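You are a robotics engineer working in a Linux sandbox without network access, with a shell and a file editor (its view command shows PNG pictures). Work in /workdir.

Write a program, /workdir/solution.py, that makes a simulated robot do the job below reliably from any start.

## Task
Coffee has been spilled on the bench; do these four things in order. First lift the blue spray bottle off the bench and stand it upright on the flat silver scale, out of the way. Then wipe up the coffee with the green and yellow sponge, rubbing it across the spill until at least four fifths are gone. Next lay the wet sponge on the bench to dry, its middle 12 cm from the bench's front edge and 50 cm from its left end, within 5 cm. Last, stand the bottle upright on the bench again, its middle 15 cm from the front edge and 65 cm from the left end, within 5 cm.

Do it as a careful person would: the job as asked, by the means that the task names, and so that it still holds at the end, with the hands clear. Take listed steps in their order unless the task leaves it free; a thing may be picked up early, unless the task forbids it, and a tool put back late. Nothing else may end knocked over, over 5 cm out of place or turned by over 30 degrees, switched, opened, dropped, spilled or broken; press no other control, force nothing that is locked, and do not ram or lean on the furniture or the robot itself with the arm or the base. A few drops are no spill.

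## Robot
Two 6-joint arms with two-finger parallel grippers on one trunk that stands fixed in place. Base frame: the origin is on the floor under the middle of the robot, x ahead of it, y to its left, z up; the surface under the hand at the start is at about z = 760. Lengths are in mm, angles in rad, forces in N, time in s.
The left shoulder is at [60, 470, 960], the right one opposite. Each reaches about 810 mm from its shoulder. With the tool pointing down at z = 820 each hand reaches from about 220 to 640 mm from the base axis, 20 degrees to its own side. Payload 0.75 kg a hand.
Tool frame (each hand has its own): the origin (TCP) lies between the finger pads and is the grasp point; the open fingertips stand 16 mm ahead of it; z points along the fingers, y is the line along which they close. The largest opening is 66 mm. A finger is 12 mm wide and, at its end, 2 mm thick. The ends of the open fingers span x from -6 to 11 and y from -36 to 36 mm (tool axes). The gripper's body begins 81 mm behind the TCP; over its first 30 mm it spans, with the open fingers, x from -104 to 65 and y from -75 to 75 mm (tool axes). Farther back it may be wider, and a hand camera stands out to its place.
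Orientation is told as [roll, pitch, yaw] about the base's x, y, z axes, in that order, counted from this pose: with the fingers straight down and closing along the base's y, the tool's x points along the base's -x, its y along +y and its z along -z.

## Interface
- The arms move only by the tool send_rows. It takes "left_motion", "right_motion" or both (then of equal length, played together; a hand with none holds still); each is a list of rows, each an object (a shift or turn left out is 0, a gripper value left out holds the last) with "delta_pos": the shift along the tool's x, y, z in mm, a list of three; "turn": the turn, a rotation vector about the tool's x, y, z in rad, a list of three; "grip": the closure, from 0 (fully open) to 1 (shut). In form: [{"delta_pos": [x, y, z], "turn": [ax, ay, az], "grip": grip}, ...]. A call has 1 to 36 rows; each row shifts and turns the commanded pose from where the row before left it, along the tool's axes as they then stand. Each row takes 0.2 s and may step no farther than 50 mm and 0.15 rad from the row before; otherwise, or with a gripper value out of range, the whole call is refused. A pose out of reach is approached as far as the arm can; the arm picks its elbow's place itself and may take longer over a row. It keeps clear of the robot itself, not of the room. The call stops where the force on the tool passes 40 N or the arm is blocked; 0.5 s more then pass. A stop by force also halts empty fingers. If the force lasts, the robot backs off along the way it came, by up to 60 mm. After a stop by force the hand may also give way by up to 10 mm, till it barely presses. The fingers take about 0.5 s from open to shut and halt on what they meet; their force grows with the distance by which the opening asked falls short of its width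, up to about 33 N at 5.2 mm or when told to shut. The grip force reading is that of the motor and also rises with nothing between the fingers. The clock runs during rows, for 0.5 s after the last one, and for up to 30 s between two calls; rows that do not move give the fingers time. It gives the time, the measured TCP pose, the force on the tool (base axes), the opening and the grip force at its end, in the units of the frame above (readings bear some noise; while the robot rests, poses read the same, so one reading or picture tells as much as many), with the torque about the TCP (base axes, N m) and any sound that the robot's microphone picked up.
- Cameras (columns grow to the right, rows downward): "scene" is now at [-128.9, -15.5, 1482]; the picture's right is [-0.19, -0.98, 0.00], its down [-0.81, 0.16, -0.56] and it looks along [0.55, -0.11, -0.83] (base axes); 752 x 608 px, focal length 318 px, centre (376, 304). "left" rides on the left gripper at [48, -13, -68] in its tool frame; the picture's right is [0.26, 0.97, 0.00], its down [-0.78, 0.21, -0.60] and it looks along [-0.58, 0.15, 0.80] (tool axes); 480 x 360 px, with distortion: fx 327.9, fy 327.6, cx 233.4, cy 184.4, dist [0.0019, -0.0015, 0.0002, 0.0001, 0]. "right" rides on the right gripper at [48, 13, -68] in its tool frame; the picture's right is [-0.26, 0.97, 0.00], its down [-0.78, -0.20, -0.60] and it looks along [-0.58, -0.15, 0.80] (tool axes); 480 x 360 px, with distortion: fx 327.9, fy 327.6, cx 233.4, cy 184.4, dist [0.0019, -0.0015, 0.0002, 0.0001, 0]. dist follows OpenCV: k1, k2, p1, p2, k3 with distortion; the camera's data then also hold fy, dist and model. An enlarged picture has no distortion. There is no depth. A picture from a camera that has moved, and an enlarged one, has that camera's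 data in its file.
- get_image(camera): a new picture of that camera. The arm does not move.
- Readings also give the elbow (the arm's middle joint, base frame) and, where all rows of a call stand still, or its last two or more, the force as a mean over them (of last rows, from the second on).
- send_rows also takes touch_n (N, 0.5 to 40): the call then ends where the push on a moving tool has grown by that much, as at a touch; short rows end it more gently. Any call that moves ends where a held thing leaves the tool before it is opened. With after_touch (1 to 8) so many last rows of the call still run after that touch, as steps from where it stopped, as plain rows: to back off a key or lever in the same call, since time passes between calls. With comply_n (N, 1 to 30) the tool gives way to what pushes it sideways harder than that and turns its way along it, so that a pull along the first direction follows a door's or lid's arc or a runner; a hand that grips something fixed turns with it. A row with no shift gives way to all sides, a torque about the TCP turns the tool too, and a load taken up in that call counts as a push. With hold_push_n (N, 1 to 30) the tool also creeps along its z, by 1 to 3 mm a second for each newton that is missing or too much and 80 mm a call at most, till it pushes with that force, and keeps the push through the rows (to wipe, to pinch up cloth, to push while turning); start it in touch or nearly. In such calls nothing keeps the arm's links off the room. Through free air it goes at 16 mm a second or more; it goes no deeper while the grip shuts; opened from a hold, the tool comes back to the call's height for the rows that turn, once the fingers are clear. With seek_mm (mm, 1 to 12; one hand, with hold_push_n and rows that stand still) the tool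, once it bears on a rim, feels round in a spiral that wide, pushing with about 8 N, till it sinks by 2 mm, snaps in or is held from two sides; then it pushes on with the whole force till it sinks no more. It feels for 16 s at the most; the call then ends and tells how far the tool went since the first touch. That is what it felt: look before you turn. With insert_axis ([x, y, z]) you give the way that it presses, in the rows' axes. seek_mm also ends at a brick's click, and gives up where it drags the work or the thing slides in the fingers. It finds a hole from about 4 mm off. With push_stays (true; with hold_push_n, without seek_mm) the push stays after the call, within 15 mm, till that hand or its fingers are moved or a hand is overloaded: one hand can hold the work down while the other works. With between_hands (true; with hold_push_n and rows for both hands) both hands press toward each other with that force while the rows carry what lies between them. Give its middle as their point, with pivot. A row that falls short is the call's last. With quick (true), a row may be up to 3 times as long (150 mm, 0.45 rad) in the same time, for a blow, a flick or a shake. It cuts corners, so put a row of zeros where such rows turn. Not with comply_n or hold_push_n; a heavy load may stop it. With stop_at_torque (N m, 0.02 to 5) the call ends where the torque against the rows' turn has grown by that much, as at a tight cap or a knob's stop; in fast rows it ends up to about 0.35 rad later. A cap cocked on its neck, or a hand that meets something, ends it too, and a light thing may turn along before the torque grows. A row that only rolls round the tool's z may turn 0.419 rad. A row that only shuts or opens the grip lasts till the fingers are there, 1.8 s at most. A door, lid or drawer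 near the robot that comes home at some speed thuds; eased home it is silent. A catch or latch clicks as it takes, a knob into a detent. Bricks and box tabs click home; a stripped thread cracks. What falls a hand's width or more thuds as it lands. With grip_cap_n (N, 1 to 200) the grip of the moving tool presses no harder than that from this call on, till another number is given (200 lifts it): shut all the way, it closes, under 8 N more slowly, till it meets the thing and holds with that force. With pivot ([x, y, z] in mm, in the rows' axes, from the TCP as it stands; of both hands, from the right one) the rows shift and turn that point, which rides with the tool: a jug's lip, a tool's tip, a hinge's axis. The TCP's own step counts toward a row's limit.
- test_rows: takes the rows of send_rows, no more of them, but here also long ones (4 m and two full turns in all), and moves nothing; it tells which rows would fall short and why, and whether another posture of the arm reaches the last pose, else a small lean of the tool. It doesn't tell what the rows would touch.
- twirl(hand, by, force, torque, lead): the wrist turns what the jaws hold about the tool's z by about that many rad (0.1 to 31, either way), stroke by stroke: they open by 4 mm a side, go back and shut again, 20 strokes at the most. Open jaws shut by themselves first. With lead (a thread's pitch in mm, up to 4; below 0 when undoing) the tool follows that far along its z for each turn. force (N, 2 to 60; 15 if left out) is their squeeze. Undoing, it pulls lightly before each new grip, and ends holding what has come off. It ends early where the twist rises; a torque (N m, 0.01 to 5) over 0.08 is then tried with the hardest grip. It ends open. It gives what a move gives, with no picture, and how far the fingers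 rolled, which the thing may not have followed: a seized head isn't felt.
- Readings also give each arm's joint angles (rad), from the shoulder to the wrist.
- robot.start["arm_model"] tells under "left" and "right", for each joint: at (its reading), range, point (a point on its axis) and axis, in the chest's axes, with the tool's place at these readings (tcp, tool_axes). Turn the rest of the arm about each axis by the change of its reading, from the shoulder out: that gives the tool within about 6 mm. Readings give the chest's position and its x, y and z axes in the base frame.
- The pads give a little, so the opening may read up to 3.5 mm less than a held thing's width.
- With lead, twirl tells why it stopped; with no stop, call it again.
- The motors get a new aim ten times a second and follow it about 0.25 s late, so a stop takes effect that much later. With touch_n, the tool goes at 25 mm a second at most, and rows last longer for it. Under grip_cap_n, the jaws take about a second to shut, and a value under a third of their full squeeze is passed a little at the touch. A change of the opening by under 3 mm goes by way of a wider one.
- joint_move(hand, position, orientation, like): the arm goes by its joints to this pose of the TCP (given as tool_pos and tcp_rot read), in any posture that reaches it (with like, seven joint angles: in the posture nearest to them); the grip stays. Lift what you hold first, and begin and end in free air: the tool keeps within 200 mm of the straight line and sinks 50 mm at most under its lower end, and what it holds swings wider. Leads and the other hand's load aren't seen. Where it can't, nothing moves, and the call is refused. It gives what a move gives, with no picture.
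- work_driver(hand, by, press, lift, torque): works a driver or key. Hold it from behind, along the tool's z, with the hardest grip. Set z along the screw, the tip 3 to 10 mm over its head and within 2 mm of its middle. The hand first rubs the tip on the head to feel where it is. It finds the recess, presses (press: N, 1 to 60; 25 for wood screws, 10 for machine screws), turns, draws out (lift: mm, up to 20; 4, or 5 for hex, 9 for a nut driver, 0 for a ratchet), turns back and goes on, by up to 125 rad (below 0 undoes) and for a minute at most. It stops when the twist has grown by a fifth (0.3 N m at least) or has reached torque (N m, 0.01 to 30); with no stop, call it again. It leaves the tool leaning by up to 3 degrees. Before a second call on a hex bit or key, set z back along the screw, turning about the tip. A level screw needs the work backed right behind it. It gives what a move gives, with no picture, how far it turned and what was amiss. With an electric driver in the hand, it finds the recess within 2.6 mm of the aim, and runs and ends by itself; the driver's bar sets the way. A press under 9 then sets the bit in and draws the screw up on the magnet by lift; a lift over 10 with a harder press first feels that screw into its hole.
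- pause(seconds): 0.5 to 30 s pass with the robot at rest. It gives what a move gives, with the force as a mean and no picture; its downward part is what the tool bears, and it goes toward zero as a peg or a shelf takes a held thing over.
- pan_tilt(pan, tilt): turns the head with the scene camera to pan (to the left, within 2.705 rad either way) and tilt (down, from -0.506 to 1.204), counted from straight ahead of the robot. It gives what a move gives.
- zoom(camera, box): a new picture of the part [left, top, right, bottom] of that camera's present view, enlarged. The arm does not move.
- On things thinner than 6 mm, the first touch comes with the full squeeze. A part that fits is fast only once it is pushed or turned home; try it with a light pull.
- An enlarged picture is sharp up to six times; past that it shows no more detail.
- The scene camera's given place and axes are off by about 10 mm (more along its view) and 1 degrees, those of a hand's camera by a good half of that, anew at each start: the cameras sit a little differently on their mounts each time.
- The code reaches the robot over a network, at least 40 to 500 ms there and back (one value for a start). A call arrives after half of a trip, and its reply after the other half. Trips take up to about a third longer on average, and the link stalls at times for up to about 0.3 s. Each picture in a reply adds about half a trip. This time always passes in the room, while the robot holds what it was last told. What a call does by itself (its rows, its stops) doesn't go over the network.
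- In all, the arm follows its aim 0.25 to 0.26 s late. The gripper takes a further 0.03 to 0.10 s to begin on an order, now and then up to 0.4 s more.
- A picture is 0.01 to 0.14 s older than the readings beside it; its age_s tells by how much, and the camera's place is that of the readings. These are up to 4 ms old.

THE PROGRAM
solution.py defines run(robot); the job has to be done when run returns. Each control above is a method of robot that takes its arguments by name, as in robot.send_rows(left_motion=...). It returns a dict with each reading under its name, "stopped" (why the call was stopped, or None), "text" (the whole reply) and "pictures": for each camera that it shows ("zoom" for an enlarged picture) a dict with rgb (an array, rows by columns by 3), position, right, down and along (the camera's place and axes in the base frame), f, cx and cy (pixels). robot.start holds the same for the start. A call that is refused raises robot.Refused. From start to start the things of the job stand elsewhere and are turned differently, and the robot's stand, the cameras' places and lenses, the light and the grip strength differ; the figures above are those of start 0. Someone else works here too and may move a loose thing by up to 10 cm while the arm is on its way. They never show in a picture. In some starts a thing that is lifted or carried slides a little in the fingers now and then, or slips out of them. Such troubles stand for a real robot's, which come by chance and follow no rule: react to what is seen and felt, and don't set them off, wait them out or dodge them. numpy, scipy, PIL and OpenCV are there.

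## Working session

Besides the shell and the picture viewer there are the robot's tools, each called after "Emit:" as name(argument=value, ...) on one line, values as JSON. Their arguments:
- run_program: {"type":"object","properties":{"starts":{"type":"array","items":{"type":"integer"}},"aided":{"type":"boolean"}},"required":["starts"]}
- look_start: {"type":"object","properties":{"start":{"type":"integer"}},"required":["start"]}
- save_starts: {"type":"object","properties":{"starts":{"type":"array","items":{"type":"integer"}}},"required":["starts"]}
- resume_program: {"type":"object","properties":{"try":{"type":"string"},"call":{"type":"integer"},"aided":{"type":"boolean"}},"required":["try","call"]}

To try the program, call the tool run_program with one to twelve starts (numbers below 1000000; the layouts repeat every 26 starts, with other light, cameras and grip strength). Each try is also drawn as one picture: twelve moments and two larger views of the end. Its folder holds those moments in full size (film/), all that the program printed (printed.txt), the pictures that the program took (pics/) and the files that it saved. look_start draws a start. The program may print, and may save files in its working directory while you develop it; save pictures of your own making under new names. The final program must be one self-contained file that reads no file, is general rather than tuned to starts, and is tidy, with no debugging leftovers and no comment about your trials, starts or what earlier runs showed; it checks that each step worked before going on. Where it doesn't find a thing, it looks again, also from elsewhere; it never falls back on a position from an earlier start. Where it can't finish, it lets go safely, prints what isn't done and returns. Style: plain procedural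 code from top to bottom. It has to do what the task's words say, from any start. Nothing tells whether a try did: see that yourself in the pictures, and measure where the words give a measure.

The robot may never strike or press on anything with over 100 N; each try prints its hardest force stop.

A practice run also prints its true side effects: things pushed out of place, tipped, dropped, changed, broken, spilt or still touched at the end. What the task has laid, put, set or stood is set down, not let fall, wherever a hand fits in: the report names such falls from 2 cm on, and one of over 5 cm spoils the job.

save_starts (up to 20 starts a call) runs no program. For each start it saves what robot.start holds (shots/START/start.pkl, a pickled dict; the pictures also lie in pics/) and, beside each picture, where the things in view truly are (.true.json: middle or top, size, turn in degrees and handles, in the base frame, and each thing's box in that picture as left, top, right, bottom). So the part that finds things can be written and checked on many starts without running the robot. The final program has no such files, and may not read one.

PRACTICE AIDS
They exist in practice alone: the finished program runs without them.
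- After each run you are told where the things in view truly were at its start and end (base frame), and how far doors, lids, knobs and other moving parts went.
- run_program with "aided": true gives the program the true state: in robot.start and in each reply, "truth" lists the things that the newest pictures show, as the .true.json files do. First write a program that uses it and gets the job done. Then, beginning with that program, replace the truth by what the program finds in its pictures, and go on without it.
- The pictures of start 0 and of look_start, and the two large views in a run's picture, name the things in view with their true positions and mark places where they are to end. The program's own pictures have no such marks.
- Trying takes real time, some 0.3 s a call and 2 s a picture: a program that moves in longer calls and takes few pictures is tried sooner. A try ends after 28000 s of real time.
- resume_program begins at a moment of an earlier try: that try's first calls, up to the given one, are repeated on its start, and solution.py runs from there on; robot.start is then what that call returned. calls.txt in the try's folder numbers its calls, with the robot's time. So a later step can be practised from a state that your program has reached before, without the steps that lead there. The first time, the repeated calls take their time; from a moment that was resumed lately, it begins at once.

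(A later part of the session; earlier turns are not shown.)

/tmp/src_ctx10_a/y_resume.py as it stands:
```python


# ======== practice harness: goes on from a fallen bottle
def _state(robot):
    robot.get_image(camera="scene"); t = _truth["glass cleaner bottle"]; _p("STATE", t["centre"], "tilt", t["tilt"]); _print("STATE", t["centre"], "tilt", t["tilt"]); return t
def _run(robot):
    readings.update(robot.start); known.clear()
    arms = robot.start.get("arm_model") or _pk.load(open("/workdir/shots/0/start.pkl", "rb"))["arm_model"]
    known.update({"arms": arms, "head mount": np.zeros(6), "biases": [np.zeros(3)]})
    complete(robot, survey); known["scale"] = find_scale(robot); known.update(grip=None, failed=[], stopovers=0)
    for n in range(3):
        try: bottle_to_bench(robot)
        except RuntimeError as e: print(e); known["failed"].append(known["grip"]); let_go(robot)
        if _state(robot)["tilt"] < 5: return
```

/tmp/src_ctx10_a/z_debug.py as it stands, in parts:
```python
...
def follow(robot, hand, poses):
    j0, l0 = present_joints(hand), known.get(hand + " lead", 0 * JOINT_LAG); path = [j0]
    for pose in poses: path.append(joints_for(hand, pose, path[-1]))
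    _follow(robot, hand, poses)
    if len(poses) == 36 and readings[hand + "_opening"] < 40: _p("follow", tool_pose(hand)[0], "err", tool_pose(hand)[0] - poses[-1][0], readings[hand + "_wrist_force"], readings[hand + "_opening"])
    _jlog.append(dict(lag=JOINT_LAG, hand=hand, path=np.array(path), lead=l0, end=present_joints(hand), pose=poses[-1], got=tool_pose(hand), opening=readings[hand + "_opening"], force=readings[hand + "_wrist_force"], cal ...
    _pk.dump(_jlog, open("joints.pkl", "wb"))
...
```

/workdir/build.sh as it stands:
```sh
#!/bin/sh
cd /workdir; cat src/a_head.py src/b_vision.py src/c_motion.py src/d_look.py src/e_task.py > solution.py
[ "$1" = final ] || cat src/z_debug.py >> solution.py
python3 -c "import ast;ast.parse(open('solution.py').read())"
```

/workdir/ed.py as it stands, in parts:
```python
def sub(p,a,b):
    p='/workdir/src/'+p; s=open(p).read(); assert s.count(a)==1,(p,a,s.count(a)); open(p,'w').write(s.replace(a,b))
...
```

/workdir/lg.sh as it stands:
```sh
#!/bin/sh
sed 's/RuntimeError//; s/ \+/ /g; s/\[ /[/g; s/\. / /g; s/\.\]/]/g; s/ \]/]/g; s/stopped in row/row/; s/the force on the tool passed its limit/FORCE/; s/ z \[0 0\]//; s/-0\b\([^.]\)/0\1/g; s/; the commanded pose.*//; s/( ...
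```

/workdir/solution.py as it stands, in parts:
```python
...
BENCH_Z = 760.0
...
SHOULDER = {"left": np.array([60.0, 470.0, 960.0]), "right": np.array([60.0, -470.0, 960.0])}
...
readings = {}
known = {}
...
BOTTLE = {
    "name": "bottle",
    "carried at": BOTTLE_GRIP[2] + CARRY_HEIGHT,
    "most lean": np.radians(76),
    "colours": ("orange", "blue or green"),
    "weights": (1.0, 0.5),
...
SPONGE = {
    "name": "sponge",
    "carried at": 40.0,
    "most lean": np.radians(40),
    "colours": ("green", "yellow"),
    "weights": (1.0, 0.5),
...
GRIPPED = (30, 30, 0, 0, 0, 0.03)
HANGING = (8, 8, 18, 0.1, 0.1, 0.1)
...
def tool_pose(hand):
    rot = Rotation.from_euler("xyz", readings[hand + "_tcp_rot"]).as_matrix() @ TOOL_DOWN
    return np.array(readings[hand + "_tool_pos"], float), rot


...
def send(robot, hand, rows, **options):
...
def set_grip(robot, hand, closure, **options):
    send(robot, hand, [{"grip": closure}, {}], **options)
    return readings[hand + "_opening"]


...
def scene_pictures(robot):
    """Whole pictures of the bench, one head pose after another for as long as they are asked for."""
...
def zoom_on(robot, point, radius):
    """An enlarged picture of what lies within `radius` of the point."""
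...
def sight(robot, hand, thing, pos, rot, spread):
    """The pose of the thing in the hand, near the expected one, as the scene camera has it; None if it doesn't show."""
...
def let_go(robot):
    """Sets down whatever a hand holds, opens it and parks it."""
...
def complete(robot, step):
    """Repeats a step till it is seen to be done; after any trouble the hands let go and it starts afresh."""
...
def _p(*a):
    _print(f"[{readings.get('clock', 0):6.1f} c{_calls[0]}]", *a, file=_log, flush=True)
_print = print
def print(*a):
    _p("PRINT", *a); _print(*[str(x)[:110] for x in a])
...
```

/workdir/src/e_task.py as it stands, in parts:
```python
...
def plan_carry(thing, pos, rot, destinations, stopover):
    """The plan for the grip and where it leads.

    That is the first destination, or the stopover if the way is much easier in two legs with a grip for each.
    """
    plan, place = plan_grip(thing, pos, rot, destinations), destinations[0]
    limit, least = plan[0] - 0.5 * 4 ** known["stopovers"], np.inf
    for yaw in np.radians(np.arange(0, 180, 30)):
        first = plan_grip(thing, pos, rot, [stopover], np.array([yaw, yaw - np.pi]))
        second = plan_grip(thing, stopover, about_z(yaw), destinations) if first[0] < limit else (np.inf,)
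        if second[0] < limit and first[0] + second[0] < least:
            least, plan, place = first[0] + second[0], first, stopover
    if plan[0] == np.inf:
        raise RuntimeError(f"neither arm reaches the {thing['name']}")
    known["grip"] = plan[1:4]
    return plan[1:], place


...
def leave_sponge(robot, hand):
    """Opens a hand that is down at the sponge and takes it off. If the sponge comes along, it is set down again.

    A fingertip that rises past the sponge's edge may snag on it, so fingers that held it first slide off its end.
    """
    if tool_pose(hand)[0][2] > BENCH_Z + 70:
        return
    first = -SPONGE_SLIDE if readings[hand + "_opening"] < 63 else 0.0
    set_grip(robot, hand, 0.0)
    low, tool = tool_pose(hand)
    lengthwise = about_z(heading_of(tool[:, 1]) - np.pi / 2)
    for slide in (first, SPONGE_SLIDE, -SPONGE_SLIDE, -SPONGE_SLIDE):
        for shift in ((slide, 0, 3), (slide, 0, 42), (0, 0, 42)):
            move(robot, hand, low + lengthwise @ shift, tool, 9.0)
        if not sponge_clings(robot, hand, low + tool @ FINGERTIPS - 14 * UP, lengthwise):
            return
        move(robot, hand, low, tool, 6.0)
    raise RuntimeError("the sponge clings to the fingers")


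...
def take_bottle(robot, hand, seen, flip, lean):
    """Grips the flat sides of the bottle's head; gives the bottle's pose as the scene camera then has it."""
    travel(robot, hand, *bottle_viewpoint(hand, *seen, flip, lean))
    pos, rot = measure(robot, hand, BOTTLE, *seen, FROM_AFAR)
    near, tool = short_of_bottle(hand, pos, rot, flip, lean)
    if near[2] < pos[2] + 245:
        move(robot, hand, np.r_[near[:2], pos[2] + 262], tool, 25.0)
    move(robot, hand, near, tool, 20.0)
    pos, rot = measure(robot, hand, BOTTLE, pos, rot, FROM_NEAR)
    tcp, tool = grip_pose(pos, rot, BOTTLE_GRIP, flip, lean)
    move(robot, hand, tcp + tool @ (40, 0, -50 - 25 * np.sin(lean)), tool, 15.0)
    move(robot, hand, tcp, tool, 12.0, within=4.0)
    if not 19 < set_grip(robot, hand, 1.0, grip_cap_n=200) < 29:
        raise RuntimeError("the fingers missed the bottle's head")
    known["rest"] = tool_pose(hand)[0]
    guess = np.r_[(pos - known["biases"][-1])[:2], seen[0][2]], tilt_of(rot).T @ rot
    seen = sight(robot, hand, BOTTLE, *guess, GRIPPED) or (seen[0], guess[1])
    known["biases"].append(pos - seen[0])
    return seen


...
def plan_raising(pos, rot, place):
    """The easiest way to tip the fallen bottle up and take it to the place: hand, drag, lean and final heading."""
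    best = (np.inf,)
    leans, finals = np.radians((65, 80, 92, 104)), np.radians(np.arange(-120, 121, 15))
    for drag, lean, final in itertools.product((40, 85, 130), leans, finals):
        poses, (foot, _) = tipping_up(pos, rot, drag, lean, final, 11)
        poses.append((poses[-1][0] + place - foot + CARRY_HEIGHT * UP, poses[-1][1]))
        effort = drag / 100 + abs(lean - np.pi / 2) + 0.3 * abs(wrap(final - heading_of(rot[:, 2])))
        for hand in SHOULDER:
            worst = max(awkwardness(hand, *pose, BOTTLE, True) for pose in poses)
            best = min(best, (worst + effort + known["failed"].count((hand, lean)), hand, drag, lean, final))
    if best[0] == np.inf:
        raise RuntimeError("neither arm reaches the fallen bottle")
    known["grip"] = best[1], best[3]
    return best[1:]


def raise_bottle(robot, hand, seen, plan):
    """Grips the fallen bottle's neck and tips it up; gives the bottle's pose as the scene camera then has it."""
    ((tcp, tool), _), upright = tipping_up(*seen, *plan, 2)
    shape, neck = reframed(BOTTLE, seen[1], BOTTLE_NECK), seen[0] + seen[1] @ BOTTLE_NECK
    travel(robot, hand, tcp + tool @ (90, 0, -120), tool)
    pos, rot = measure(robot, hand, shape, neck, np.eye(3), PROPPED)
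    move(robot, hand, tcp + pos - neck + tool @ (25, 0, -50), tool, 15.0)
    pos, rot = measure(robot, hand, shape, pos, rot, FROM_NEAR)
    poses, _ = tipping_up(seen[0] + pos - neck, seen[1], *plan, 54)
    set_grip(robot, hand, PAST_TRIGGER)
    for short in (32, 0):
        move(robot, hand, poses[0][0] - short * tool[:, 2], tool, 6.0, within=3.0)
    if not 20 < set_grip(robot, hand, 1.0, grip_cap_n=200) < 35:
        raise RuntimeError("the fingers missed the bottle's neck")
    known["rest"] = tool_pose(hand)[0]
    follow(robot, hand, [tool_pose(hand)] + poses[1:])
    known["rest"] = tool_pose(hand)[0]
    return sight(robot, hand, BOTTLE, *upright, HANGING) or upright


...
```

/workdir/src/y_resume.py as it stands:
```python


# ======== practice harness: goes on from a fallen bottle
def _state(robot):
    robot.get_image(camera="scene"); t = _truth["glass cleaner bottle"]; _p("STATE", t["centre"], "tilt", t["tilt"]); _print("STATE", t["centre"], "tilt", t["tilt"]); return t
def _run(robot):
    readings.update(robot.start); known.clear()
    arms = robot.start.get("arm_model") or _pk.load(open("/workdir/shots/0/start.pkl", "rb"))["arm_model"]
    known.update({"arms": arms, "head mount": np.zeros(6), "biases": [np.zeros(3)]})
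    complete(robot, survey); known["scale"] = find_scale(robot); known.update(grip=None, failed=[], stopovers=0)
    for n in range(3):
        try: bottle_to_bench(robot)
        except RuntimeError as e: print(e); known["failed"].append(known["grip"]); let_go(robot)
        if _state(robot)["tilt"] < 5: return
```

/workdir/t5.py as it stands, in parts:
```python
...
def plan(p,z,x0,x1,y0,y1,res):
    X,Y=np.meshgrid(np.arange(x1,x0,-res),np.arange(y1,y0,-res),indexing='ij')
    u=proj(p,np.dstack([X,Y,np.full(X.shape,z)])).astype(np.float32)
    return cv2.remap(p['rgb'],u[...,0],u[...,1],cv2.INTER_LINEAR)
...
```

```bash
cd /workdir && python3 - <<'E'
from ed import *
sub('e_task.py', '''    known["grip"] = best[1], best[3]
''', '''    known.update(thing=BOTTLE, grip=(best[1], best[3]))
''')
sub('e_task.py', '''    known["grip"] = plan[1:4]
''', '''    known.update(thing=thing, grip=plan[1:4])
''')
sub('e_task.py', '''    if tool_pose(hand)[0][2] > BENCH_Z + 70:
        return
    first''', '''    if known.get("thing") is not SPONGE or tool_pose(hand)[0][2] > BENCH_Z + 70:
        return
    first''')
sub('z_debug.py', 'len(poses) == 36 and', 'len(poses) == 54 and')
E
./build.sh && cat src/y_resume.py >> solution.py
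```

```text
(no output)
```

Emit:
resume_program(try="044_start85", call=103, aided=true)

```text
start 85: the program ran to its end; ended at 244 s after 45 calls; force stops 0; side effects: none; picture: runs/052_start85/film.png
truly, at the start (base frame, mm): glass cleaner bottle middle [429.0, -122.0, 872.0], turned 9.0 degrees; flat digital scale pan top [378.0, -300.0, 778.0], turned -90.0 degrees; bench sponge middle [369.0, 91.0, 776.0]; bench front top [410.0, -450.0, 760.0], turned -90.0 degrees; glass cleaner bottle trigger middle [398.0, -127.0, 940.0], turned to -0.0 degrees (shut 0.0, open 20.0); flat digital scale middle [360.0, -300.0, 769.0], turned -90.0 degrees; flat digital scale tare button middle [274.0, -355.0, 779.0], slid to -0.0 (shut 0.0, open 2.0); undersize washer middle [519.0, -222.0, 765.0], turned -90.0 degrees; black hex nut middle [520.0, -183.0, 767.0], turned -70.0 degrees; pen middle [525.0, 0.0, 765.0], turned -94.0 degrees; large washer middle [560.0, -220.0, 765.0], turned -90.0 degrees; blue goods tray middle [540.0, -180.0, 771.0], turned -90.0 degrees; thin hex bolt middle [516.0, -142.0, 768.0], turned -12.0 degrees; ink pad middle [528.0, 210.0, 767.0], turned -90.0 degrees; green pass tray middle [594.0, -435.0, 774.0], turned -90.0 degrees; grey console cable middle [635.0, -235.0, 765.0]
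truly, at the end (base frame, mm): glass cleaner bottle middle [387.0, -162.0, 872.0], turned 34.0 degrees; flat digital scale pan top [378.0, -300.0, 778.0], turned -90.0 degrees; bench sponge middle [337.0, 61.0, 776.0]; bench front top [410.0, -450.0, 760.0], turned -90.0 degrees; blue dust cloth middle [350.0, 389.0, 764.0], its own corners [[234.0, 493.0, 764.0], [245.0, 276.0, 763.0], [463.0, 287.0, 767.0], [453.0, 502.0, 765.0]], 100% lying open; flat digital scale tare button middle [274.0, -355.0, 779.0], slid to -0.0 (shut 0.0, open 2.0); glass cleaner bottle trigger middle [362.0, -180.0, 940.0], turned to -0.0 degrees (shut 0.0, open 20.0); flat digital scale middle [360.0, -300.0, 769.0], turned -90.0 degrees; old yellow lot card middle [528.0, 420.0, 760.0], its own corners [[493.0, 485.0, 760.0], [487.0, 358.0, 760.0], [563.0, 354.0, 760.0], [569.0, 481.0, 760.0]], 100% lying open; red reject tray middle [594.0, -512.0, 774.0], turned -90.0 degrees; green pass tray middle [594.0, -435.0, 774.0], turned -90.0 degrees; white lot card middle [620.0, 380.0, 760.0], turned -86.0 degrees; ink pad middle [528.0, 210.0, 767.0], turned -90.0 degrees
truly, parts that move: glass cleaner bottle trigger turns from 0 (shut) to 20 (open) degrees: -0 at the start, -0 to -0 on the way, -0 at the end; flat digital scale tare button slides from 0 (shut) to 2 (open) mm: -0 at the start, -0 to -0 on the way, -0 at the end; clear lot key slides from 0 (shut) to 4 (open) mm: -0 at the start, -0 to -0 on the way, -0 at the end; add to lot key slides from 0 (shut) to 4 (open) mm: -0 at the start, -0 to -0 on the way, -0 at the end; measure key slides from 0 (shut) to 4 (open) mm: -0 at the start, -0 to -0 on the way, -0 at the end; count key slides from 0 (shut) to 4 (open) mm: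 -0 at the start, -0 to -0 on the way, -0 at the end; field knob turns from -35 (shut) to 35 (open) degrees: -35 at the start, -35 to -35 on the way, -35 at the end
STATE [387.0, -162.0, 872.0] tilt 0
```

Emit:
resume_program(try="045_start61", call=128, aided=true)

```text
start 61: the program ran to its end; ended at 317 s after 66 calls; force stops 0; side effects: spray tipped; new nut was pushed out of place; sponge was laid on the spill, not wiped over it; picture: runs/053_start61/film.png
truly, at the start (base frame, mm): glass cleaner bottle middle [425.0, -37.0, 872.0], turned -4.0 degrees; flat digital scale pan top [378.0, -200.0, 778.0], turned -90.0 degrees; bench sponge middle [422.0, 88.0, 776.0]; bench front top [410.0, -350.0, 760.0], turned -90.0 degrees; glass cleaner bottle trigger middle [394.0, -35.0, 940.0], turned to -0.0 degrees (shut 0.0, open 20.0); flat digital scale middle [360.0, -200.0, 769.0], turned -90.0 degrees; flat digital scale tare button middle [274.0, -255.0, 779.0], slid to -0.0 (shut 0.0, open 2.0); undersize washer middle [519.0, -122.0, 765.0], turned -90.0 degrees; black hex nut middle [520.0, -83.0, 767.0], turned -70.0 degrees; thin hex bolt middle [516.0, -42.0, 768.0], turned -12.0 degrees; blue goods tray middle [540.0, -80.0, 771.0], turned -90.0 degrees; large washer middle [560.0, -120.0, 765.0], turned -90.0 degrees; long hex bolt middle [560.0, -40.0, 769.0], turned 10.0 degrees; pen middle [525.0, 100.0, 765.0], turned -94.0 degrees; ink pad middle [528.0, 310.0, 767.0], turned -90.0 degrees; measure key middle [625.0, 127.0, 804.0], slid to -0.0 (shut 0.0, open 4.0)
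truly, at the end (base frame, mm): glass cleaner bottle middle [497.0, -88.0, 794.0], turned -116.0 degrees; flat digital scale pan top [378.0, -202.0, 778.0], turned -91.0 degrees; bench sponge middle [413.0, 83.0, 776.0]; bench front top [410.0, -350.0, 760.0], turned -90.0 degrees; blue dust cloth middle [350.0, 489.0, 764.0], its own corners [[234.0, 593.0, 764.0], [245.0, 376.0, 763.0], [463.0, 387.0, 767.0], [453.0, 602.0, 765.0]], 100% lying open; flat digital scale tare button middle [273.0, -256.0, 779.0], slid to -0.0 (shut 0.0, open 2.0); old yellow lot card middle [528.0, 520.0, 760.0], its own corners [[493.0, 585.0, 760.0], [487.0, 458.0, 760.0], [563.0, 454.0, 760.0], [569.0, 581.0, 760.0]], 100% lying open; ink pad middle [528.0, 310.0, 767.0], turned -90.0 degrees; flat digital scale middle [360.0, -202.0, 769.0], turned -91.0 degrees; red reject tray middle [594.0, -412.0, 774.0], turned -90.0 degrees; white lot card middle [620.0, 480.0, 760.0], turned -86.0 degrees; ink pad lid middle [602.0, 310.0, 765.0], turned to 182.0 degrees (shut 0.0, open 182.0); green pass tray middle [594.0, -335.0, 774.0], turned -90.0 degrees
truly, parts that move: glass cleaner bottle trigger turns from 0 (shut) to 20 (open) degrees: -0 at the start, -0 to -0 on the way, -0 at the end; flat digital scale tare button slides from 0 (shut) to 2 (open) mm: -0 at the start, -0 to -0 on the way, -0 at the end; measure key slides from 0 (shut) to 4 (open) mm: -0 at the start, -0 to -0 on the way, -0 at the end; ink pad lid turns from 0 (shut) to 182 (open) degrees: 182 at the start, 182 to 182 on the way, 182 at the end; add to lot key slides from 0 (shut) to 4 (open) mm: -0 at the start, -0 to -0 on the way, -0 at the end; clear lot key slides from 0 (shut) to 4 (open) mm: -0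 at the start, -0 to -0 on the way, -0 at the end; count key slides from 0 (shut) to 4 (open) mm: -0 at the start, -0 to -0 on the way, -0 at the end; field knob turns from -35 (shut) to 35 (open) degrees: -35 at the start, -35 to -35 on the way, -35 at the end
STATE [497.0, -88.0, 794.0] tilt 86
the bottle is not where it was seen
STATE [497.0, -88.0, 794.0] tilt 86
the bottle is not where it was seen
STATE [497.0, -88.0, 794.0] tilt 86
```

```bash
cd /workdir && ./lg.sh 052_start85 | sed -n 4,32p; echo; ./lg.sh 053_start61 | sed -n 4,48p
```

```text
[179.5 c16] find_bottle -> ([351.1 -167.7 791.2], <yaw 165.9 z [13.8 55.5]>) fit0 q [76 69] err [3.9 -1.5 -7.7] tilt 88
[179.5 c16] plan_raising -> (right, 40, 1.82, 2.09) 
[191.0 c17] move r at [364.5 -127.8 1041.3] err [3.2 -1.3 -8.7] rot 1.7 w 512 F [-12 -14 -9] op 66.1
[193.2 c18] move r at [362.6 -127.9 889.1] err [1.3 -1.4 0.8] rot 0.2 w 441 F [3 1 6] op 66.1
[193.2 c19] measure -> ([389.5 -17.1 783.6], <yaw 6.2 z [3.7 -4]>) d [1.7 2.2 -0.2] in tool [-97.9 0.5 93.9] fit1 q [84 67] err [23.5 37.9 5.6] tilt 88
[196.6 c20] move r at [381.5 -48.7 831.6] err [-0.1 0.5 -0.5] rot 0.2 w 498 F [-13 -16 0] op 66.1
[196.6 c21] measure -> ([384.2 -10.8 783.9], <yaw 7.0 z [3.5 -4.8]>) d [-5.3 6.3 0.3] in tool [-33.6 6.6 22.8] fit2 q [74 91] err [18.2 44.2 5.9] tilt 88
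[198.9 c22] set_grip -> 46.10 [381.8 -48.5 831] 0.1
[201.3 c23] move r at [382.6 -15.3 818.8] err [-0.4 0.4 -0.8] rot 0.1 w 525 F [-13 -18 1] op 46.1
[203.6 c24] move r at [384.8 -10.1 789.2] err [0.3 -0.4 1] rot 0.4 w 528 F [-13 -17 5] op 46.1
[204.8 c25] set_grip -> 29.20 [384.7 -9.4 788.9] 32.3
[216.7 c27] follow [369.4 -147.1 933.4] err [-2.5 0.8 -4.6] [-14.3, -4.2, 1.8] 28.1
[216.7 c28] sight -> ([366 -132 782.2], <yaw -146.6 z [1.8 -7.9]>) d [-7.3 20.7 -1.8] fit3 q [97 88] err [-10 17.4 10.3] tilt 12
[218.1 c29] move r at [369.9 -147.6 941.7] err [0.5 -0.5 -3.7] rot 0.7 w 440 F [16 7 -17] op 28.1
[219.1 c30] move r at [368.1 -146.9 953.9] err [-1.3 0.2 0.7] rot 0.1 w 437 F [16 4 -17] op 28.1
[219.1 c31] sight -> ([360.7 -126.7 803], <yaw -146.4 z [3.2 -10]>) d [-4 5 0.3] fit4 q [97 89] err [-14.4 22.6 11] tilt 12
[220.4 c32] move r at [388.3 -161.8 957.2] err [-0.7 0.9 4] rot 0.8 w 451 F [-14 -3 2] op 28.1
[220.4 c33] sight -> ([382.2 -141.1 805.8], <yaw -146.5 z [2.9 -10.2]>) d [-2.8 5.6 -0.2] fit5 q [97 84] err [-13.9 23.2 9.8] tilt 12
[222.4 c34] move r at [388.6 -162.9 953.4] err [0.3 -1.1 -3.8] rot 0.9 w 448 F [18 6 -16] op 28.1
[222.4 c35] sight -> ([391.2 -158.5 803.7], <yaw -145.1 z [0.2 -4.3]>) d [5.9 -10.7 1.5] fit6 q [97 69] err [-5.8 14.7 10.8] tilt 3
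[225.1 c36] move r at [388.5 -148.3 922.3] err [1.3 0.8 4.4] rot 0.6 w 455 F [-15 -7 1] op 28.1
[226.1 c37] move r at [389.4 -147.9 921.5] err [0.9 0.4 4.2] rot 0.2 w 456 F [-16 -4 7] op 28.1
[227.1 c38] move r at [389 -148 921.4] err [0.5 0.3 4.9] rot 0.6 w 456 F [2 1 11] op 28.1
[227.1 c38] lower_till_borne 
[229.2 c39] set_grip -> 46.10 [389.1 -148.1 921.5] 0.0
[231.2 c40] move r at [428.4 -219.8 922.8] err [-1.2 -0.5 -4.8] rot 0.1 w 476 F [-16 0 7] op 46.1
[233.3 c41] set_grip -> 66.10 [428.5 -219.9 922.9] 0.0
[235.3 c42] move r at [430.1 -219.7 1047.2] err [1.6 0.2 -2.8] rot 0.6 w 479 F [-2 1 -8] op 66.1
[244.2 c44] move r at [307.5 -502.5 1069.5] err [-2.5 -2.5 -0.5] rot 1.1 w 397 F [-9 2 -8] op 66.1

[213.0 c17] find_bottle -> ([294.9 -39.1 788.6], <yaw 176.2 z [3.8 57.1]>) fit0 q [79 73] err [-3.1 -1.4 3.8] tilt 95
[213.0 c17] plan_raising -> (left, 40, 1.13, -0.52) 
[228.7 c18] move l at [304.4 90.8 1042.3] err [0.9 0.9 -7.7] rot 1.4 w 468 F [-9 12 -4] op 66.0
[230.6 c19] move l at [303.8 88 936.3] err [0.3 -1.9 1.3] rot 0.2 w 416 F [1 -2 8] op 66.0
[230.6 c20] measure -> ([309.9 118.2 777.9], <yaw -5.3 z [-3.4 2.6]>) d [4.8 4.7 -6.9] in tool [-83.3 -4.4 99.8] fit1 q [73 74] err [12.9 43.2 11.9] tilt 95
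[234.7 c21] move l at [309.6 119.9 836.9] err [-0.5 -1.7 0.4] rot 0.4 w 369 F [2 -3 6] op 66.0
[234.7 c22] measure -> ([303.1 114.8 776.6], <yaw -5.9 z [-4 2.8]>) d [-6.8 -3.4 -1.4] in tool [-7.8 6.1 27.8] fit2 q [72 80] err [6.1 39.8 10.6] tilt 95
[237.1 c23] set_grip -> 45.90 [309.5 120.3 835.8] 0.1
[239.4 c24] move l at [305 132.2 809.2] err [0.7 -0.3 1.3] rot 0.4 w 355 F [2 -2 6] op 45.9
[242.0 c25] move l at [303.4 118.2 780.2] err [0.1 -0.1 0.9] rot 0.4 w 362 F [-7 8 8] op 45.9
[243.3 c26] set_grip -> 30.40 [303.5 117 779.6] 32.4
[255.6 c28] follow [272.4 18.4 927.7] err [1.9 2.6 -12.8] [1.3, -17.9, -13.1] 30.0
[255.6 c29] sight -> ([267 16.9 777.5], <yaw 58.9 z [2.3 -3]>) d [-8 3.7 -6.5] fit3 q [88 55] err [-25.7 -28.9 10.2] tilt 14
[257.4 c30] move l at [272.5 18.5 939] err [0.1 0.1 -0.7] rot 0.3 w 376 F [0 0 -17] op 30.0
[258.5 c31] move l at [272.6 20.1 952.3] err [0.2 1.7 0.1] rot 0.3 w 377 F [2 0 -16] op 30.0
[258.5 c32] sight -> ([259.7 25.2 797.5], <yaw 57.5 z [4.4 -5.8]>) d [-7.4 6.7 -4.6] fit4 q [87 70] err [-30.7 -21.6 6.4] tilt 15
[262.1 c33] move l at [396 -48.7 954.5] err [0.1 -0.7 2.3] rot 0.7 w 477 F [-9 18 -3] op 30.0
[262.1 c34] sight -> ([384.4 -47.4 803.9], <yaw 58.8 z [4.5 -4.2]>) d [-6.2 2.8 -0.4] fit5 q [67 93] err [-28.2 -26.2 12.5] tilt 15
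[264.8 c35] move l at [400.9 -55.2 923.5] err [1.4 -0.2 5] rot 0.2 w 480 F [-8 17 3] op 30.0
[266.0 c36] move l at [401.1 -56.3 922.9] err [0.2 -1.1 4.4] rot 0.8 w 479 F [0 2 6] op 30.0
[267.2 c37] move l at [401.6 -56.4 922.9] err [0.7 -1.2 5] rot 0.7 w 480 F [-6 16 6] op 30.0
[268.4 c38] move l at [402.4 -55.6 922.9] err [1.5 -0.4 5] rot 0.7 w 480 F [-2 8 10] op 30.0
[268.4 c38] lower_till_borne 
[269.8 c39] set_grip -> 45.90 [401.8 -54.5 914.3] 0.0
[271.8 c40] move l at [350.2 -28.2 954.5] err [0.9 -1.2 -1.8] rot 0.4 w 444 F [8 -17 -7] op 45.9
[273.1 c41] set_grip -> 66.00 [349.9 -26.9 955.1] 0.1
[274.9 c42] move l at [348.7 -26.8 1049] err [-1.2 0.1 -1] rot 0.1 w 470 F [2 0 -9] op 66.0
[280.5 c43] move l at [311.1 450.7 1067.8] err [1.1 0.7 -2.2] rot 1.6 w 398 F [-9 -1 -8] op 66.0
[280.5 c44] STATE [497.0, -88.0, 794.0] tilt 86
[280.5 c49] find_bottle -> ([429.7 -56 760], <yaw -21.5>) fit6 q [0 70] err [-59.4 28.9 78.5] tilt 86
[280.5 c49] plan_carry -> ((right, 0.00, 1.33, 0.00), [371 -1 760]) 
[289.4 c50] move r at [352.5 -185.2 1014.9] err [1.8 -1.7 -7.1] rot 1.4 w 430 F [-9 -9 -3] op 65.7
[289.4 c51] measure RAISED ('the bottle is not where it was seen') fit7 q [6 32] 
[289.4 c51] PRINT the bottle is not where it was seen
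[291.7 c52] set_grip -> 65.70 [352.4 -184.3 1015] 0.1
[293.5 c53] move r at [344.1 -197.8 1076.1] err [0.1 -1.1 0] rot 0.3 w 457 F [1 2 -7] op 65.7
[297.9 c54] move r at [310.6 -499.9 1068.1] err [0.6 0.1 -1.9] rot 1.0 w 399 F [-9 2 -7] op 65.7
[297.9 c54] let_go 
[297.9 c55] STATE [497.0, -88.0, 794.0] tilt 86
[297.9 c60] find_bottle -> ([430 -56 760], <yaw -22.0>) fit8 q [0 71] err [-59.1 28.9 78.5] tilt 86
[297.9 c60] plan_carry -> ((right, 0.00, 1.16, 0.00), [371 -1 760]) 
[307.3 c61] move r at [374.1 -196.2 1018.5] err [-0.2 -1 -3.5] rot 1.0 w 441 F [-10 -9 -3] op 65.7
[307.3 c62] measure RAISED ('the bottle is not where it was seen') fit9 q [5 30] 
[307.3 c62] PRINT the bottle is not where it was seen
[309.8 c63] set_grip -> 65.70 [374.9 -195.3 1019.4] 0.1
```

```bash
cd /workdir && sed -n '150,164p' runs/053_start61/calls.txt | cut -c1-120; sed -n '128,136p' runs/052_start85/calls.txt | cut -c1-120; cat > src/y_plumb.py <<'E'


def _state(robot):
    robot.get_image(camera="scene"); t = _truth["glass cleaner bottle"]; _print("STATE", t["centre"], "tilt", t["tilt"], readings["left_opening"], readings["left_finger_force"], readings["right_opening"], readings["right_finger_force"]); return t
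def _run(robot):
    readings.update(robot.start); known.clear()
    hand = min(SHOULDER, key=lambda h: readings[h + "_opening"])
    _state(robot)
    for cap in (16, 12, 9, 7, 5, 4, 3):
        try: send(robot, hand, [{"grip": 1.0}] + [{}] * 4, grip_cap_n=cap)
        except RuntimeError as e: _print(e)
        _print(cap, end=" "); _state(robot)
E
./build.sh && cat src/y_plumb.py >> solution.py
```

```text
150 235.0 s get_image
151 237.1 s send_rows
152 239.4 s send_rows
153 242.0 s send_rows
154 243.3 s send_rows
155 251.4 s send_rows
156 255.6 s send_rows
157 255.9 s zoom
158 257.4 s send_rows
159 258.5 s send_rows
160 258.8 s zoom
161 262.1 s send_rows
162 262.4 s zoom
163 264.8 s send_rows
164 266.0 s send_rows
128 204.8 s send_rows
129 212.7 s send_rows
130 216.7 s send_rows
131 216.8 s zoom
132 218.1 s send_rows
133 219.1 s send_rows
134 219.2 s zoom
135 220.4 s send_rows
136 220.6 s zoom
```

Emit:
resume_program(try="053_start61", call=159, aided=true)

```text
start 61: the program ran to its end; ended at 274 s after 15 calls; force stops 0; side effects: spray is still touched; sponge was laid on the spill, not wiped over it; picture: runs/054_start61/film.png
truly, at the start (base frame, mm): glass cleaner bottle middle [425.0, -37.0, 872.0], turned -4.0 degrees; flat digital scale pan top [378.0, -200.0, 778.0], turned -90.0 degrees; bench sponge middle [422.0, 88.0, 776.0]; bench front top [410.0, -350.0, 760.0], turned -90.0 degrees; glass cleaner bottle trigger middle [394.0, -35.0, 940.0], turned to -0.0 degrees (shut 0.0, open 20.0); flat digital scale middle [360.0, -200.0, 769.0], turned -90.0 degrees; flat digital scale tare button middle [274.0, -255.0, 779.0], slid to -0.0 (shut 0.0, open 2.0); undersize washer middle [519.0, -122.0, 765.0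], turned -90.0 degrees; black hex nut middle [520.0, -83.0, 767.0], turned -70.0 degrees; thin hex bolt middle [516.0, -42.0, 768.0], turned -12.0 degrees; blue goods tray middle [540.0, -80.0, 771.0], turned -90.0 degrees; large washer middle [560.0, -120.0, 765.0], turned -90.0 degrees; long hex bolt middle [560.0, -40.0, 769.0], turned 10.0 degrees; pen middle [525.0, 100.0, 765.0], turned -94.0 degrees; ink pad middle [528.0, 310.0, 767.0], turned -90.0 degrees; measure key middle [625.0, 127.0, 804.0], slid to -0.0 (shut 0.0, open 4.0)
truly, at the end (base frame, mm): glass cleaner bottle middle [307.0, 48.0, 909.0], turned -116.0 degrees; flat digital scale pan top [378.0, -201.0, 778.0], turned -90.0 degrees; bench front top [410.0, -350.0, 760.0], turned -90.0 degrees; flat digital scale middle [360.0, -201.0, 769.0], turned -90.0 degrees; blue goods tray middle [540.0, -80.0, 771.0], turned -90.0 degrees; flat digital scale tare button middle [273.0, -255.0, 779.0], slid to -0.0 (shut 0.0, open 2.0); clear lot key middle [625.0, 19.0, 804.0], slid to -0.0 (shut 0.0, open 4.0); add to lot key middle [625.0, 73.0, 804.0], slid to -0.0 (shut 0.0, open 4.0); measure key middle [625.0, 127.0, 804.0], slid to -0.0 (shut 0.0, open 4.0); count key middle [625.0, 181.0, 804.0], slid to -0.0 (shut 0.0, open 4.0); ink pad middle [528.0, 310.0, 767.0], turned -90.0 degrees; field knob middle [689.0, 28.0, 828.0], turned to -35.0 degrees (shut -35.0, open 35.0); red reject tray middle [594.0, -412.0, 774.0], turned -90.0 degrees; grey console cable middle [635.0, -135.0, 765.0]; green pass tray middle [594.0, -335.0, 774.0], turned -90.0 degrees
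truly, parts that move: glass cleaner bottle trigger turns from 0 (shut) to 20 (open) degrees: -0 at the start, -0 to -0 on the way, -0 at the end; flat digital scale tare button slides from 0 (shut) to 2 (open) mm: -0 at the start, -0 to -0 on the way, -0 at the end; measure key slides from 0 (shut) to 4 (open) mm: -0 at the start, -0 to -0 on the way, -0 at the end; ink pad lid turns from 0 (shut) to 182 (open) degrees: 182 at the start, 182 to 182 on the way, 182 at the end; add to lot key slides from 0 (shut) to 4 (open) mm: -0 at the start, -0 to -0 on the way, -0 at the end; clear lot key slides from 0 (shut) to 4 (open) mm: -0 at the start, -0 to -0 on the way, -0 at the end; count key slides from 0 (shut) to 4 (open) mm: -0 at the start, -0 to -0 on the way, -0 at the end; field knob turns from -35 (shut) to 35 (open) degrees: -35 at the start, -35 to -35 on the way, -35 at the end
STATE [295.0, 54.0, 904.0] tilt 15 30.0 32.9 65.7 0.1
16 STATE [296.0, 54.0, 906.0] tilt 15 30.0 17.3 65.7 0.1
12 STATE [296.0, 54.0, 907.0] tilt 14 30.0 13.7 65.7 0.1
9 STATE [307.0, 48.0, 907.0] tilt 3 30.4 10.3 65.7 0.0
7 STATE [308.0, 48.0, 908.0] tilt 3 30.4 6.7 65.7 0.2
5 STATE [308.0, 47.0, 908.0] tilt 3 30.4 6.4 65.7 0.1
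4 STATE [307.0, 48.0, 909.0] tilt 3 30.4 3.3 65.7 0.0
3 STATE [307.0, 48.0, 909.0] tilt 3 30.4 4.3 65.7 0.0
```

Emit:
resume_program(try="052_start85", call=133, aided=true)

```text
start 85: the program ran to its end; ended at 232 s after 15 calls; force stops 0; side effects: spray is still touched; spray trigger is still touched; picture: runs/055_start85/film.png
truly, at the start (base frame, mm): glass cleaner bottle middle [429.0, -122.0, 872.0], turned 9.0 degrees; flat digital scale pan top [378.0, -300.0, 778.0], turned -90.0 degrees; bench sponge middle [369.0, 91.0, 776.0]; bench front top [410.0, -450.0, 760.0], turned -90.0 degrees; glass cleaner bottle trigger middle [398.0, -127.0, 940.0], turned to -0.0 degrees (shut 0.0, open 20.0); flat digital scale middle [360.0, -300.0, 769.0], turned -90.0 degrees; flat digital scale tare button middle [274.0, -355.0, 779.0], slid to -0.0 (shut 0.0, open 2.0); undersize washer middle [519.0, -222.0, 765.0], turned -90.0 degrees; black hex nut middle [520.0, -183.0, 767.0], turned -70.0 degrees; pen middle [525.0, 0.0, 765.0], turned -94.0 degrees; large washer middle [560.0, -220.0, 765.0], turned -90.0 degrees; blue goods tray middle [540.0, -180.0, 771.0], turned -90.0 degrees; thin hex bolt middle [516.0, -142.0, 768.0], turned -12.0 degrees; ink pad middle [528.0, 210.0, 767.0], turned -90.0 degrees; green pass tray middle [594.0, -435.0, 774.0], turned -90.0 degrees; grey console cable middle [635.0, -235.0, 765.0]
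truly, at the end (base frame, mm): glass cleaner bottle middle [374.0, -163.0, 898.0], turned 40.0 degrees; flat digital scale pan top [378.0, -300.0, 778.0], turned -90.0 degrees; bench sponge middle [337.0, 61.0, 776.0]; bench front top [410.0, -450.0, 760.0], turned -90.0 degrees; glass cleaner bottle trigger middle [348.0, -181.0, 965.0], turned to -0.0 degrees (shut 0.0, open 20.0); flat digital scale middle [360.0, -300.0, 769.0], turned -90.0 degrees; blue goods tray middle [540.0, -180.0, 771.0], turned -90.0 degrees; pen middle [525.0, 0.0, 765.0], turned -94.0 degrees; flat digital scale tare button middle [274.0, -355.0, 779.0], slid to -0.0 (shut 0.0, open 2.0); clear lot key middle [625.0, -81.0, 804.0], slid to -0.0 (shut 0.0, open 4.0); blue dust cloth middle [350.0, 389.0, 764.0], its own corners [[234.0, 493.0, 764.0], [245.0, 276.0, 763.0], [463.0, 287.0, 767.0], [453.0, 502.0, 765.0]], 100% lying open; add to lot key middle [625.0, -27.0, 804.0], slid to -0.0 (shut 0.0, open 4.0); grey console cable middle [635.0, -235.0, 765.0]; measure key middle [625.0, 27.0, 804.0], slid to -0.0 (shut 0.0, open 4.0); field knob middle [689.0, -72.0, 828.0], turned to -35.0 degrees (shut -35.0, open 35.0); count key middle [625.0, 81.0, 804.0], slid to -0.0 (shut 0.0, open 4.0)
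truly, parts that move: glass cleaner bottle trigger turns from 0 (shut) to 20 (open) degrees: -0 at the start, -0 to -0 on the way, -0 at the end; flat digital scale tare button slides from 0 (shut) to 2 (open) mm: -0 at the start, -0 to -0 on the way, -0 at the end; clear lot key slides from 0 (shut) to 4 (open) mm: -0 at the start, -0 to -0 on the way, -0 at the end; add to lot key slides from 0 (shut) to 4 (open) mm: -0 at the start, -0 to -0 on the way, -0 at the end; measure key slides from 0 (shut) to 4 (open) mm: -0 at the start, -0 to -0 on the way, -0 at the end; count key slides from 0 (shut) to 4 (open) mm: -0 at the start, -0 to -0 on the way, -0 at the end; field knob turns from -35 (shut) to 35 (open) degrees: -35 at the start, -35 to -35 on the way, -35 at the end
STATE [369.0, -149.0, 910.0] tilt 13 66.1 0.0 29.2 32.4
16 STATE [372.0, -155.0, 911.0] tilt 5 66.1 0.0 29.2 16.3
12 STATE [372.0, -155.0, 911.0] tilt 5 66.1 0.0 29.2 12.6
9 STATE [372.0, -155.0, 911.0] tilt 5 66.1 0.0 29.3 9.4
7 STATE [372.0, -157.0, 911.0] tilt 3 66.1 0.0 29.3 6.3
5 STATE [371.0, -157.0, 912.0] tilt 3 66.1 0.0 29.3 6.6
4 STATE [371.0, -157.0, 912.0] tilt 3 66.1 0.1 29.3 6.2
3 STATE [374.0, -163.0, 898.0] tilt 2 66.1 0.0 29.0 1.5
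```

```bash
cd /workdir && python3 -c "
import cv2, numpy as np, glob
ims=[cv2.resize(cv2.imread(f'runs/053_start61/fit_{n:02d}.jpg'),(480,480)) for n in (4,5)]
im=cv2.imread(sorted(glob.glob('runs/054_start61/pics/*scene.png'))[-1]); 
ims.append(cv2.resize(im[150:400,280:530],(480,480)))
cv2.imwrite('/tmp/a.png', np.hstack(ims))"; ls runs/054_start61/film
```

```text
00_204s.png
01_216s.png
02_229s.png
03_256s.png
04_259s.png
05_261s.png
06_263s.png
07_265s.png
08_267s.png
09_272s.png
10_274s.png
11_274s.png
```

View /tmp/a.png

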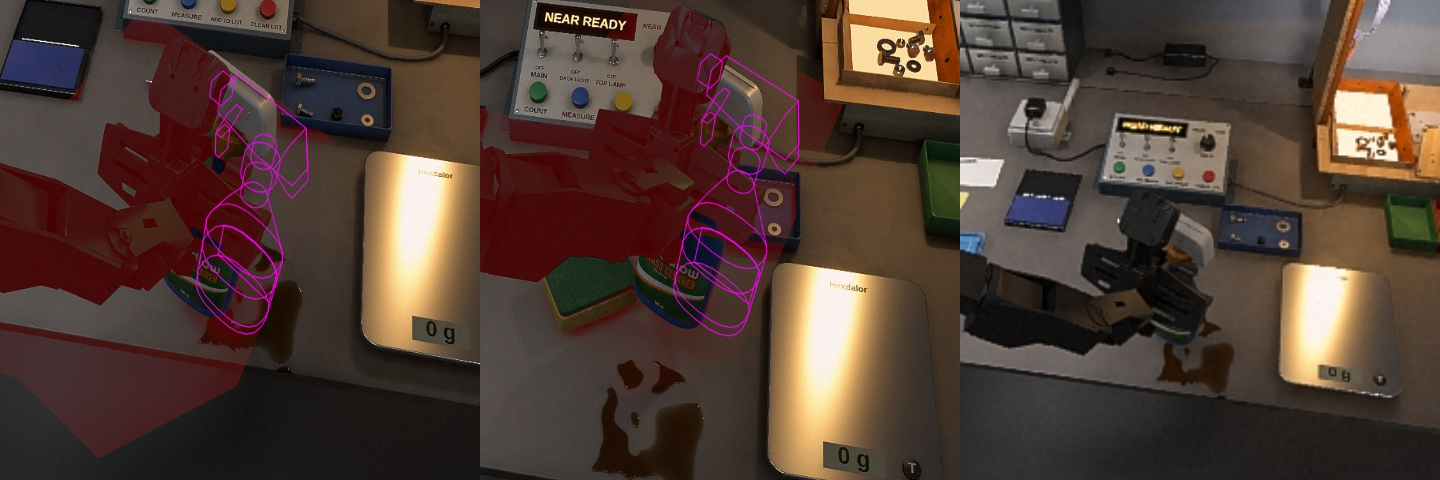

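```bash
cd /workdir && python3 - <<'E'
from ed import *
sub('e_task.py', '''    known["rest"] = tool_pose(hand)[0]
    return sight(robot, hand, BOTTLE, *upright, HANGING) or upright
''', '''    known["rest"] = tool_pose(hand)[0]
    send(robot, hand, [{"grip": 1.0}] * 6, grip_cap_n=8)
    set_grip(robot, hand, 1.0, grip_cap_n=200)
    return sight(robot, hand, BOTTLE, *upright, GRIPPED) or upright
''')
sub('e_task.py', '''    """Grips the fallen bottle's neck and tips it up; gives the bottle's pose as the scene camera then has it."""
''', '''    """Grips the fallen bottle's neck, tips it up and eases the grip for a moment, so that it swings plumb.

    Gives the bottle's pose as the scene camera then has it.
    """
''')
E
./build.sh && cat src/y_resume.py >> solution.py
```

```text
(no output)
```

Emit:
resume_program(try="045_start61", call=128, aided=true)

```text
start 61: the program ran to its end; ended at 333 s after 67 calls; force stops 0; side effects: sponge was laid on the spill, not wiped over it; picture: runs/056_start61/film.png
truly, at the start (base frame, mm): glass cleaner bottle middle [425.0, -37.0, 872.0], turned -4.0 degrees; flat digital scale pan top [378.0, -200.0, 778.0], turned -90.0 degrees; bench sponge middle [422.0, 88.0, 776.0]; bench front top [410.0, -350.0, 760.0], turned -90.0 degrees; glass cleaner bottle trigger middle [394.0, -35.0, 940.0], turned to -0.0 degrees (shut 0.0, open 20.0); flat digital scale middle [360.0, -200.0, 769.0], turned -90.0 degrees; flat digital scale tare button middle [274.0, -255.0, 779.0], slid to -0.0 (shut 0.0, open 2.0); undersize washer middle [519.0, -122.0, 765.0], turned -90.0 degrees; black hex nut middle [520.0, -83.0, 767.0], turned -70.0 degrees; thin hex bolt middle [516.0, -42.0, 768.0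], turned -12.0 degrees; blue goods tray middle [540.0, -80.0, 771.0], turned -90.0 degrees; large washer middle [560.0, -120.0, 765.0], turned -90.0 degrees; long hex bolt middle [560.0, -40.0, 769.0], turned 10.0 degrees; pen middle [525.0, 100.0, 765.0], turned -94.0 degrees; ink pad middle [528.0, 310.0, 767.0], turned -90.0 degrees; measure key middle [625.0, 127.0, 804.0], slid to -0.0 (shut 0.0, open 4.0)
truly, at the end (base frame, mm): glass cleaner bottle middle [402.0, -37.0, 872.0], turned -91.0 degrees; flat digital scale pan top [378.0, -201.0, 778.0], turned -90.0 degrees; bench sponge middle [413.0, 83.0, 776.0]; bench front top [410.0, -350.0, 760.0], turned -90.0 degrees; blue dust cloth middle [350.0, 489.0, 764.0], its own corners [[234.0, 593.0, 764.0], [245.0, 376.0, 763.0], [463.0, 387.0, 767.0], [453.0, 602.0, 765.0]], 100% lying open; flat digital scale tare button middle [273.0, -255.0, 779.0], slid to -0.0 (shut 0.0, open 2.0); old yellow lot card middle [528.0, 520.0, 760.0], its own corners [[493.0, 585.0, 760.0], [487.0, 458.0, 760.0], [563.0, 454.0, 760.0], [569.0, 581.0, 760.0]], 100% lying open; ink pad middle [528.0, 310.0, 767.0], turned -90.0 degrees; red reject tray middle [594.0, -412.0, 774.0], turned -90.0 degrees; flat digital scale middle [360.0, -201.0, 769.0], turned -90.0 degrees; white lot card middle [620.0, 480.0, 760.0], turned -86.0 degrees; green pass tray middle [594.0, -335.0, 774.0], turned -90.0 degrees; ink pad lid middle [602.0, 310.0, 765.0], turned to 182.0 degrees (shut 0.0, open 182.0)
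truly, parts that move: glass cleaner bottle trigger turns from 0 (shut) to 20 (open) degrees: -0 at the start, -0 to -0 on the way, -0 at the end; flat digital scale tare button slides from 0 (shut) to 2 (open) mm: -0 at the start, -0 to -0 on the way, -0 at the end; measure key slides from 0 (shut) to 4 (open) mm: -0 at the start, -0 to -0 on the way, -0 at the end; ink pad lid turns from 0 (shut) to 182 (open) degrees: 182 at the start, 182 to 182 on the way, 182 at the end; add to lot key slides from 0 (shut) to 4 (open) mm: -0 at the start, -0 to -0 on the way, -0 at the end; clear lot key slides from 0 (shut) to 4 (open) mm: -0 at the start, -0 to -0 on the way, -0 at the end; count key slides from 0 (shut) to 4 (open) mm: -0 at the start, -0 to -0 on the way, -0 at the end; field knob turns from -35 (shut) to 35 (open) degrees: -35 at the start, -35 to -35 on the way, -35 at the end
the left arm was stopped: stopped in row 18 (left hand): the held thing left the tool; the commanded pose is n
STATE [290.0, 109.0, 782.0] tilt 95
STATE [402.0, -37.0, 872.0] tilt 0
```

Emit:
resume_program(try="045_start64", call=60, aided=true)

```text
start 64: the program ran to its end; ended at 106 s after 31 calls; force stops 0; side effects: spray tipped; pen was pushed out of place; spray was dropped, not set down; sponge was laid on the spill, not wiped over it; picture: runs/057_start64/film.png
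truly, at the start (base frame, mm): glass cleaner bottle middle [408.0, -126.0, 872.0], turned 93.0 degrees; flat digital scale pan top [378.0, -300.0, 778.0], turned -90.0 degrees; bench sponge middle [398.0, 77.0, 776.0]; bench front top [410.0, -450.0, 760.0], turned -90.0 degrees; glass cleaner bottle trigger middle [410.0, -156.0, 940.0], turned to -0.0 degrees (shut 0.0, open 20.0); flat digital scale middle [360.0, -300.0, 769.0], turned -90.0 degrees; pen middle [525.0, 0.0, 765.0], turned -94.0 degrees; undersize washer middle [519.0, -222.0, 765.0], turned -90.0 degrees; flat digital scale tare button middle [274.0, -355.0, 779.0], slid to -0.0 (shut 0.0, open 2.0); large washer middle [560.0, -220.0, 765.0], turned -90.0 degrees; ink pad middle [528.0, 210.0, 767.0], turned -90.0 degrees; green pass tray middle [594.0, -435.0, 774.0], turned -90.0 degrees; black hex nut middle [520.0, -183.0, 767.0], turned -70.0 degrees; count key middle [625.0, 81.0, 804.0], slid to -0.0 (shut 0.0, open 4.0); measure key middle [625.0, 27.0, 804.0], slid to -0.0 (shut 0.0, open 4.0); blue goods tray middle [540.0, -180.0, 771.0], turned -90.0 degrees
truly, at the end (base frame, mm): glass cleaner bottle middle [498.0, -38.0, 783.0], turned 154.0 degrees; flat digital scale pan top [378.0, -300.0, 778.0], turned -90.0 degrees; bench sponge middle [443.0, 25.0, 776.0]; bench front top [410.0, -450.0, 760.0], turned -90.0 degrees; blue dust cloth middle [350.0, 389.0, 764.0], its own corners [[234.0, 493.0, 764.0], [245.0, 276.0, 763.0], [463.0, 287.0, 767.0], [453.0, 502.0, 765.0]], 100% lying open; flat digital scale tare button middle [274.0, -355.0, 779.0], slid to -0.0 (shut 0.0, open 2.0); flat digital scale middle [360.0, -300.0, 769.0], turned -90.0 degrees; old yellow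 lot card middle [528.0, 420.0, 760.0], its own corners [[493.0, 485.0, 760.0], [487.0, 358.0, 760.0], [563.0, 354.0, 760.0], [569.0, 481.0, 760.0]], 100% lying open; red reject tray middle [594.0, -512.0, 774.0], turned -90.0 degrees; green pass tray middle [594.0, -435.0, 774.0], turned -90.0 degrees; ink pad middle [528.0, 210.0, 767.0], turned -90.0 degrees; white lot card middle [620.0, 380.0, 760.0], turned -86.0 degrees
truly, parts that move: glass cleaner bottle trigger turns from 0 (shut) to 20 (open) degrees: -0 at the start, -0 to -0 on the way, -0 at the end; flat digital scale tare button slides from 0 (shut) to 2 (open) mm: -0 at the start, -0 to -0 on the way, -0 at the end; count key slides from 0 (shut) to 4 (open) mm: -0 at the start, -0 to -0 on the way, -0 at the end; measure key slides from 0 (shut) to 4 (open) mm: -0 at the start, -0 to -0 on the way, -0 at the end
neither arm reaches the fallen bottle
STATE [498.0, -38.0, 783.0] tilt 94
neither arm reaches the fallen bottle
STATE [498.0, -38.0, 783.0] tilt 94
neither arm reaches the fallen bottle
STATE [498.0, -38.0, 783.0] tilt 94
```

```bash
cd /workdir && cat > src/y_drop.py <<'E'


# ======== practice harness: lets the bottle go near the scale's edge
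_rng = np.random.default_rng(); _armed = [False]; _send = send
def send(robot, hand, rows, **options):
    shift = sum(np.linalg.norm(r.get("delta_pos", [0])) for r in rows)
    if _armed[0] and "rest" in known and shift > 110:
        pos, rot = tool_pose(hand); ys = []
        for r in rows:
            pos = pos + rot @ r["delta_pos"]; rot = rot @ Rotation.from_rotvec(r["turn"]).as_matrix(); ys.append(pos[1])
        edge = known["scale"][0][1] + 85 + _rng.uniform(-10, 40)
        if min(ys) < edge < max(ys):
            k = min(int(np.argmin(abs(np.array(ys) - edge))), len(rows) - 2)
            rows = [dict(r) for r in rows[:k + 2]]; rows[k]["grip"] = 0.45; _armed[0] = False
            _send(robot, hand, rows)
            _p("DROP at", tool_pose(hand)[0], "edge", known["scale"][0][1] + 85)
            known.pop("rest"); readings["stopped"] = "dropped"
            raise RuntimeError("dropped")
    return _send(robot, hand, rows, **options)
def _state(robot, tag):
    robot.pause(seconds=1.0); robot.get_image(camera="scene"); t = _truth["glass cleaner bottle"]; _p("STATE", tag, t); _print(tag, t["centre"], t["tilt"], end="; "); return t
def _run(robot):
    readings.update(robot.start); known.clear(); known.update({"arms": robot.start["arm_model"], "head mount": np.zeros(6), "biases": [np.zeros(3)]})
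    complete(robot, survey)
    for n in range(4):
        step = (bottle_to_scale, bottle_to_bench)[n % 2]
        known.update(grip=None, failed=[], stopovers=0); _armed[0] = True
        try:
            while _armed[0] and not step(robot): pass
        except RuntimeError as e: let_go(robot)
        _armed[0] = False
        t = _state(robot, "fell")
        if t["tilt"] > 5:
            pic = next(scene_pictures(robot)); close = zoom_on(robot, np.array(t["centre"]), 190)
            _pk.dump(dict(pic=pic, close=close, truth=dict(_truth), scale=known["scale"], bench=known["bench"], calls=_calls[0]), open(f"fallen{n}.pkl", "wb"))
        for _ in range(4):
            try:
                if step(robot): break
            except RuntimeError as e: print(e); known["failed"].append(known["grip"]); let_go(robot)
        else:
            _state(robot, "FAILED"); return
E
./build.sh && cat src/y_drop.py >> solution.py
```

```text
(no output)
```

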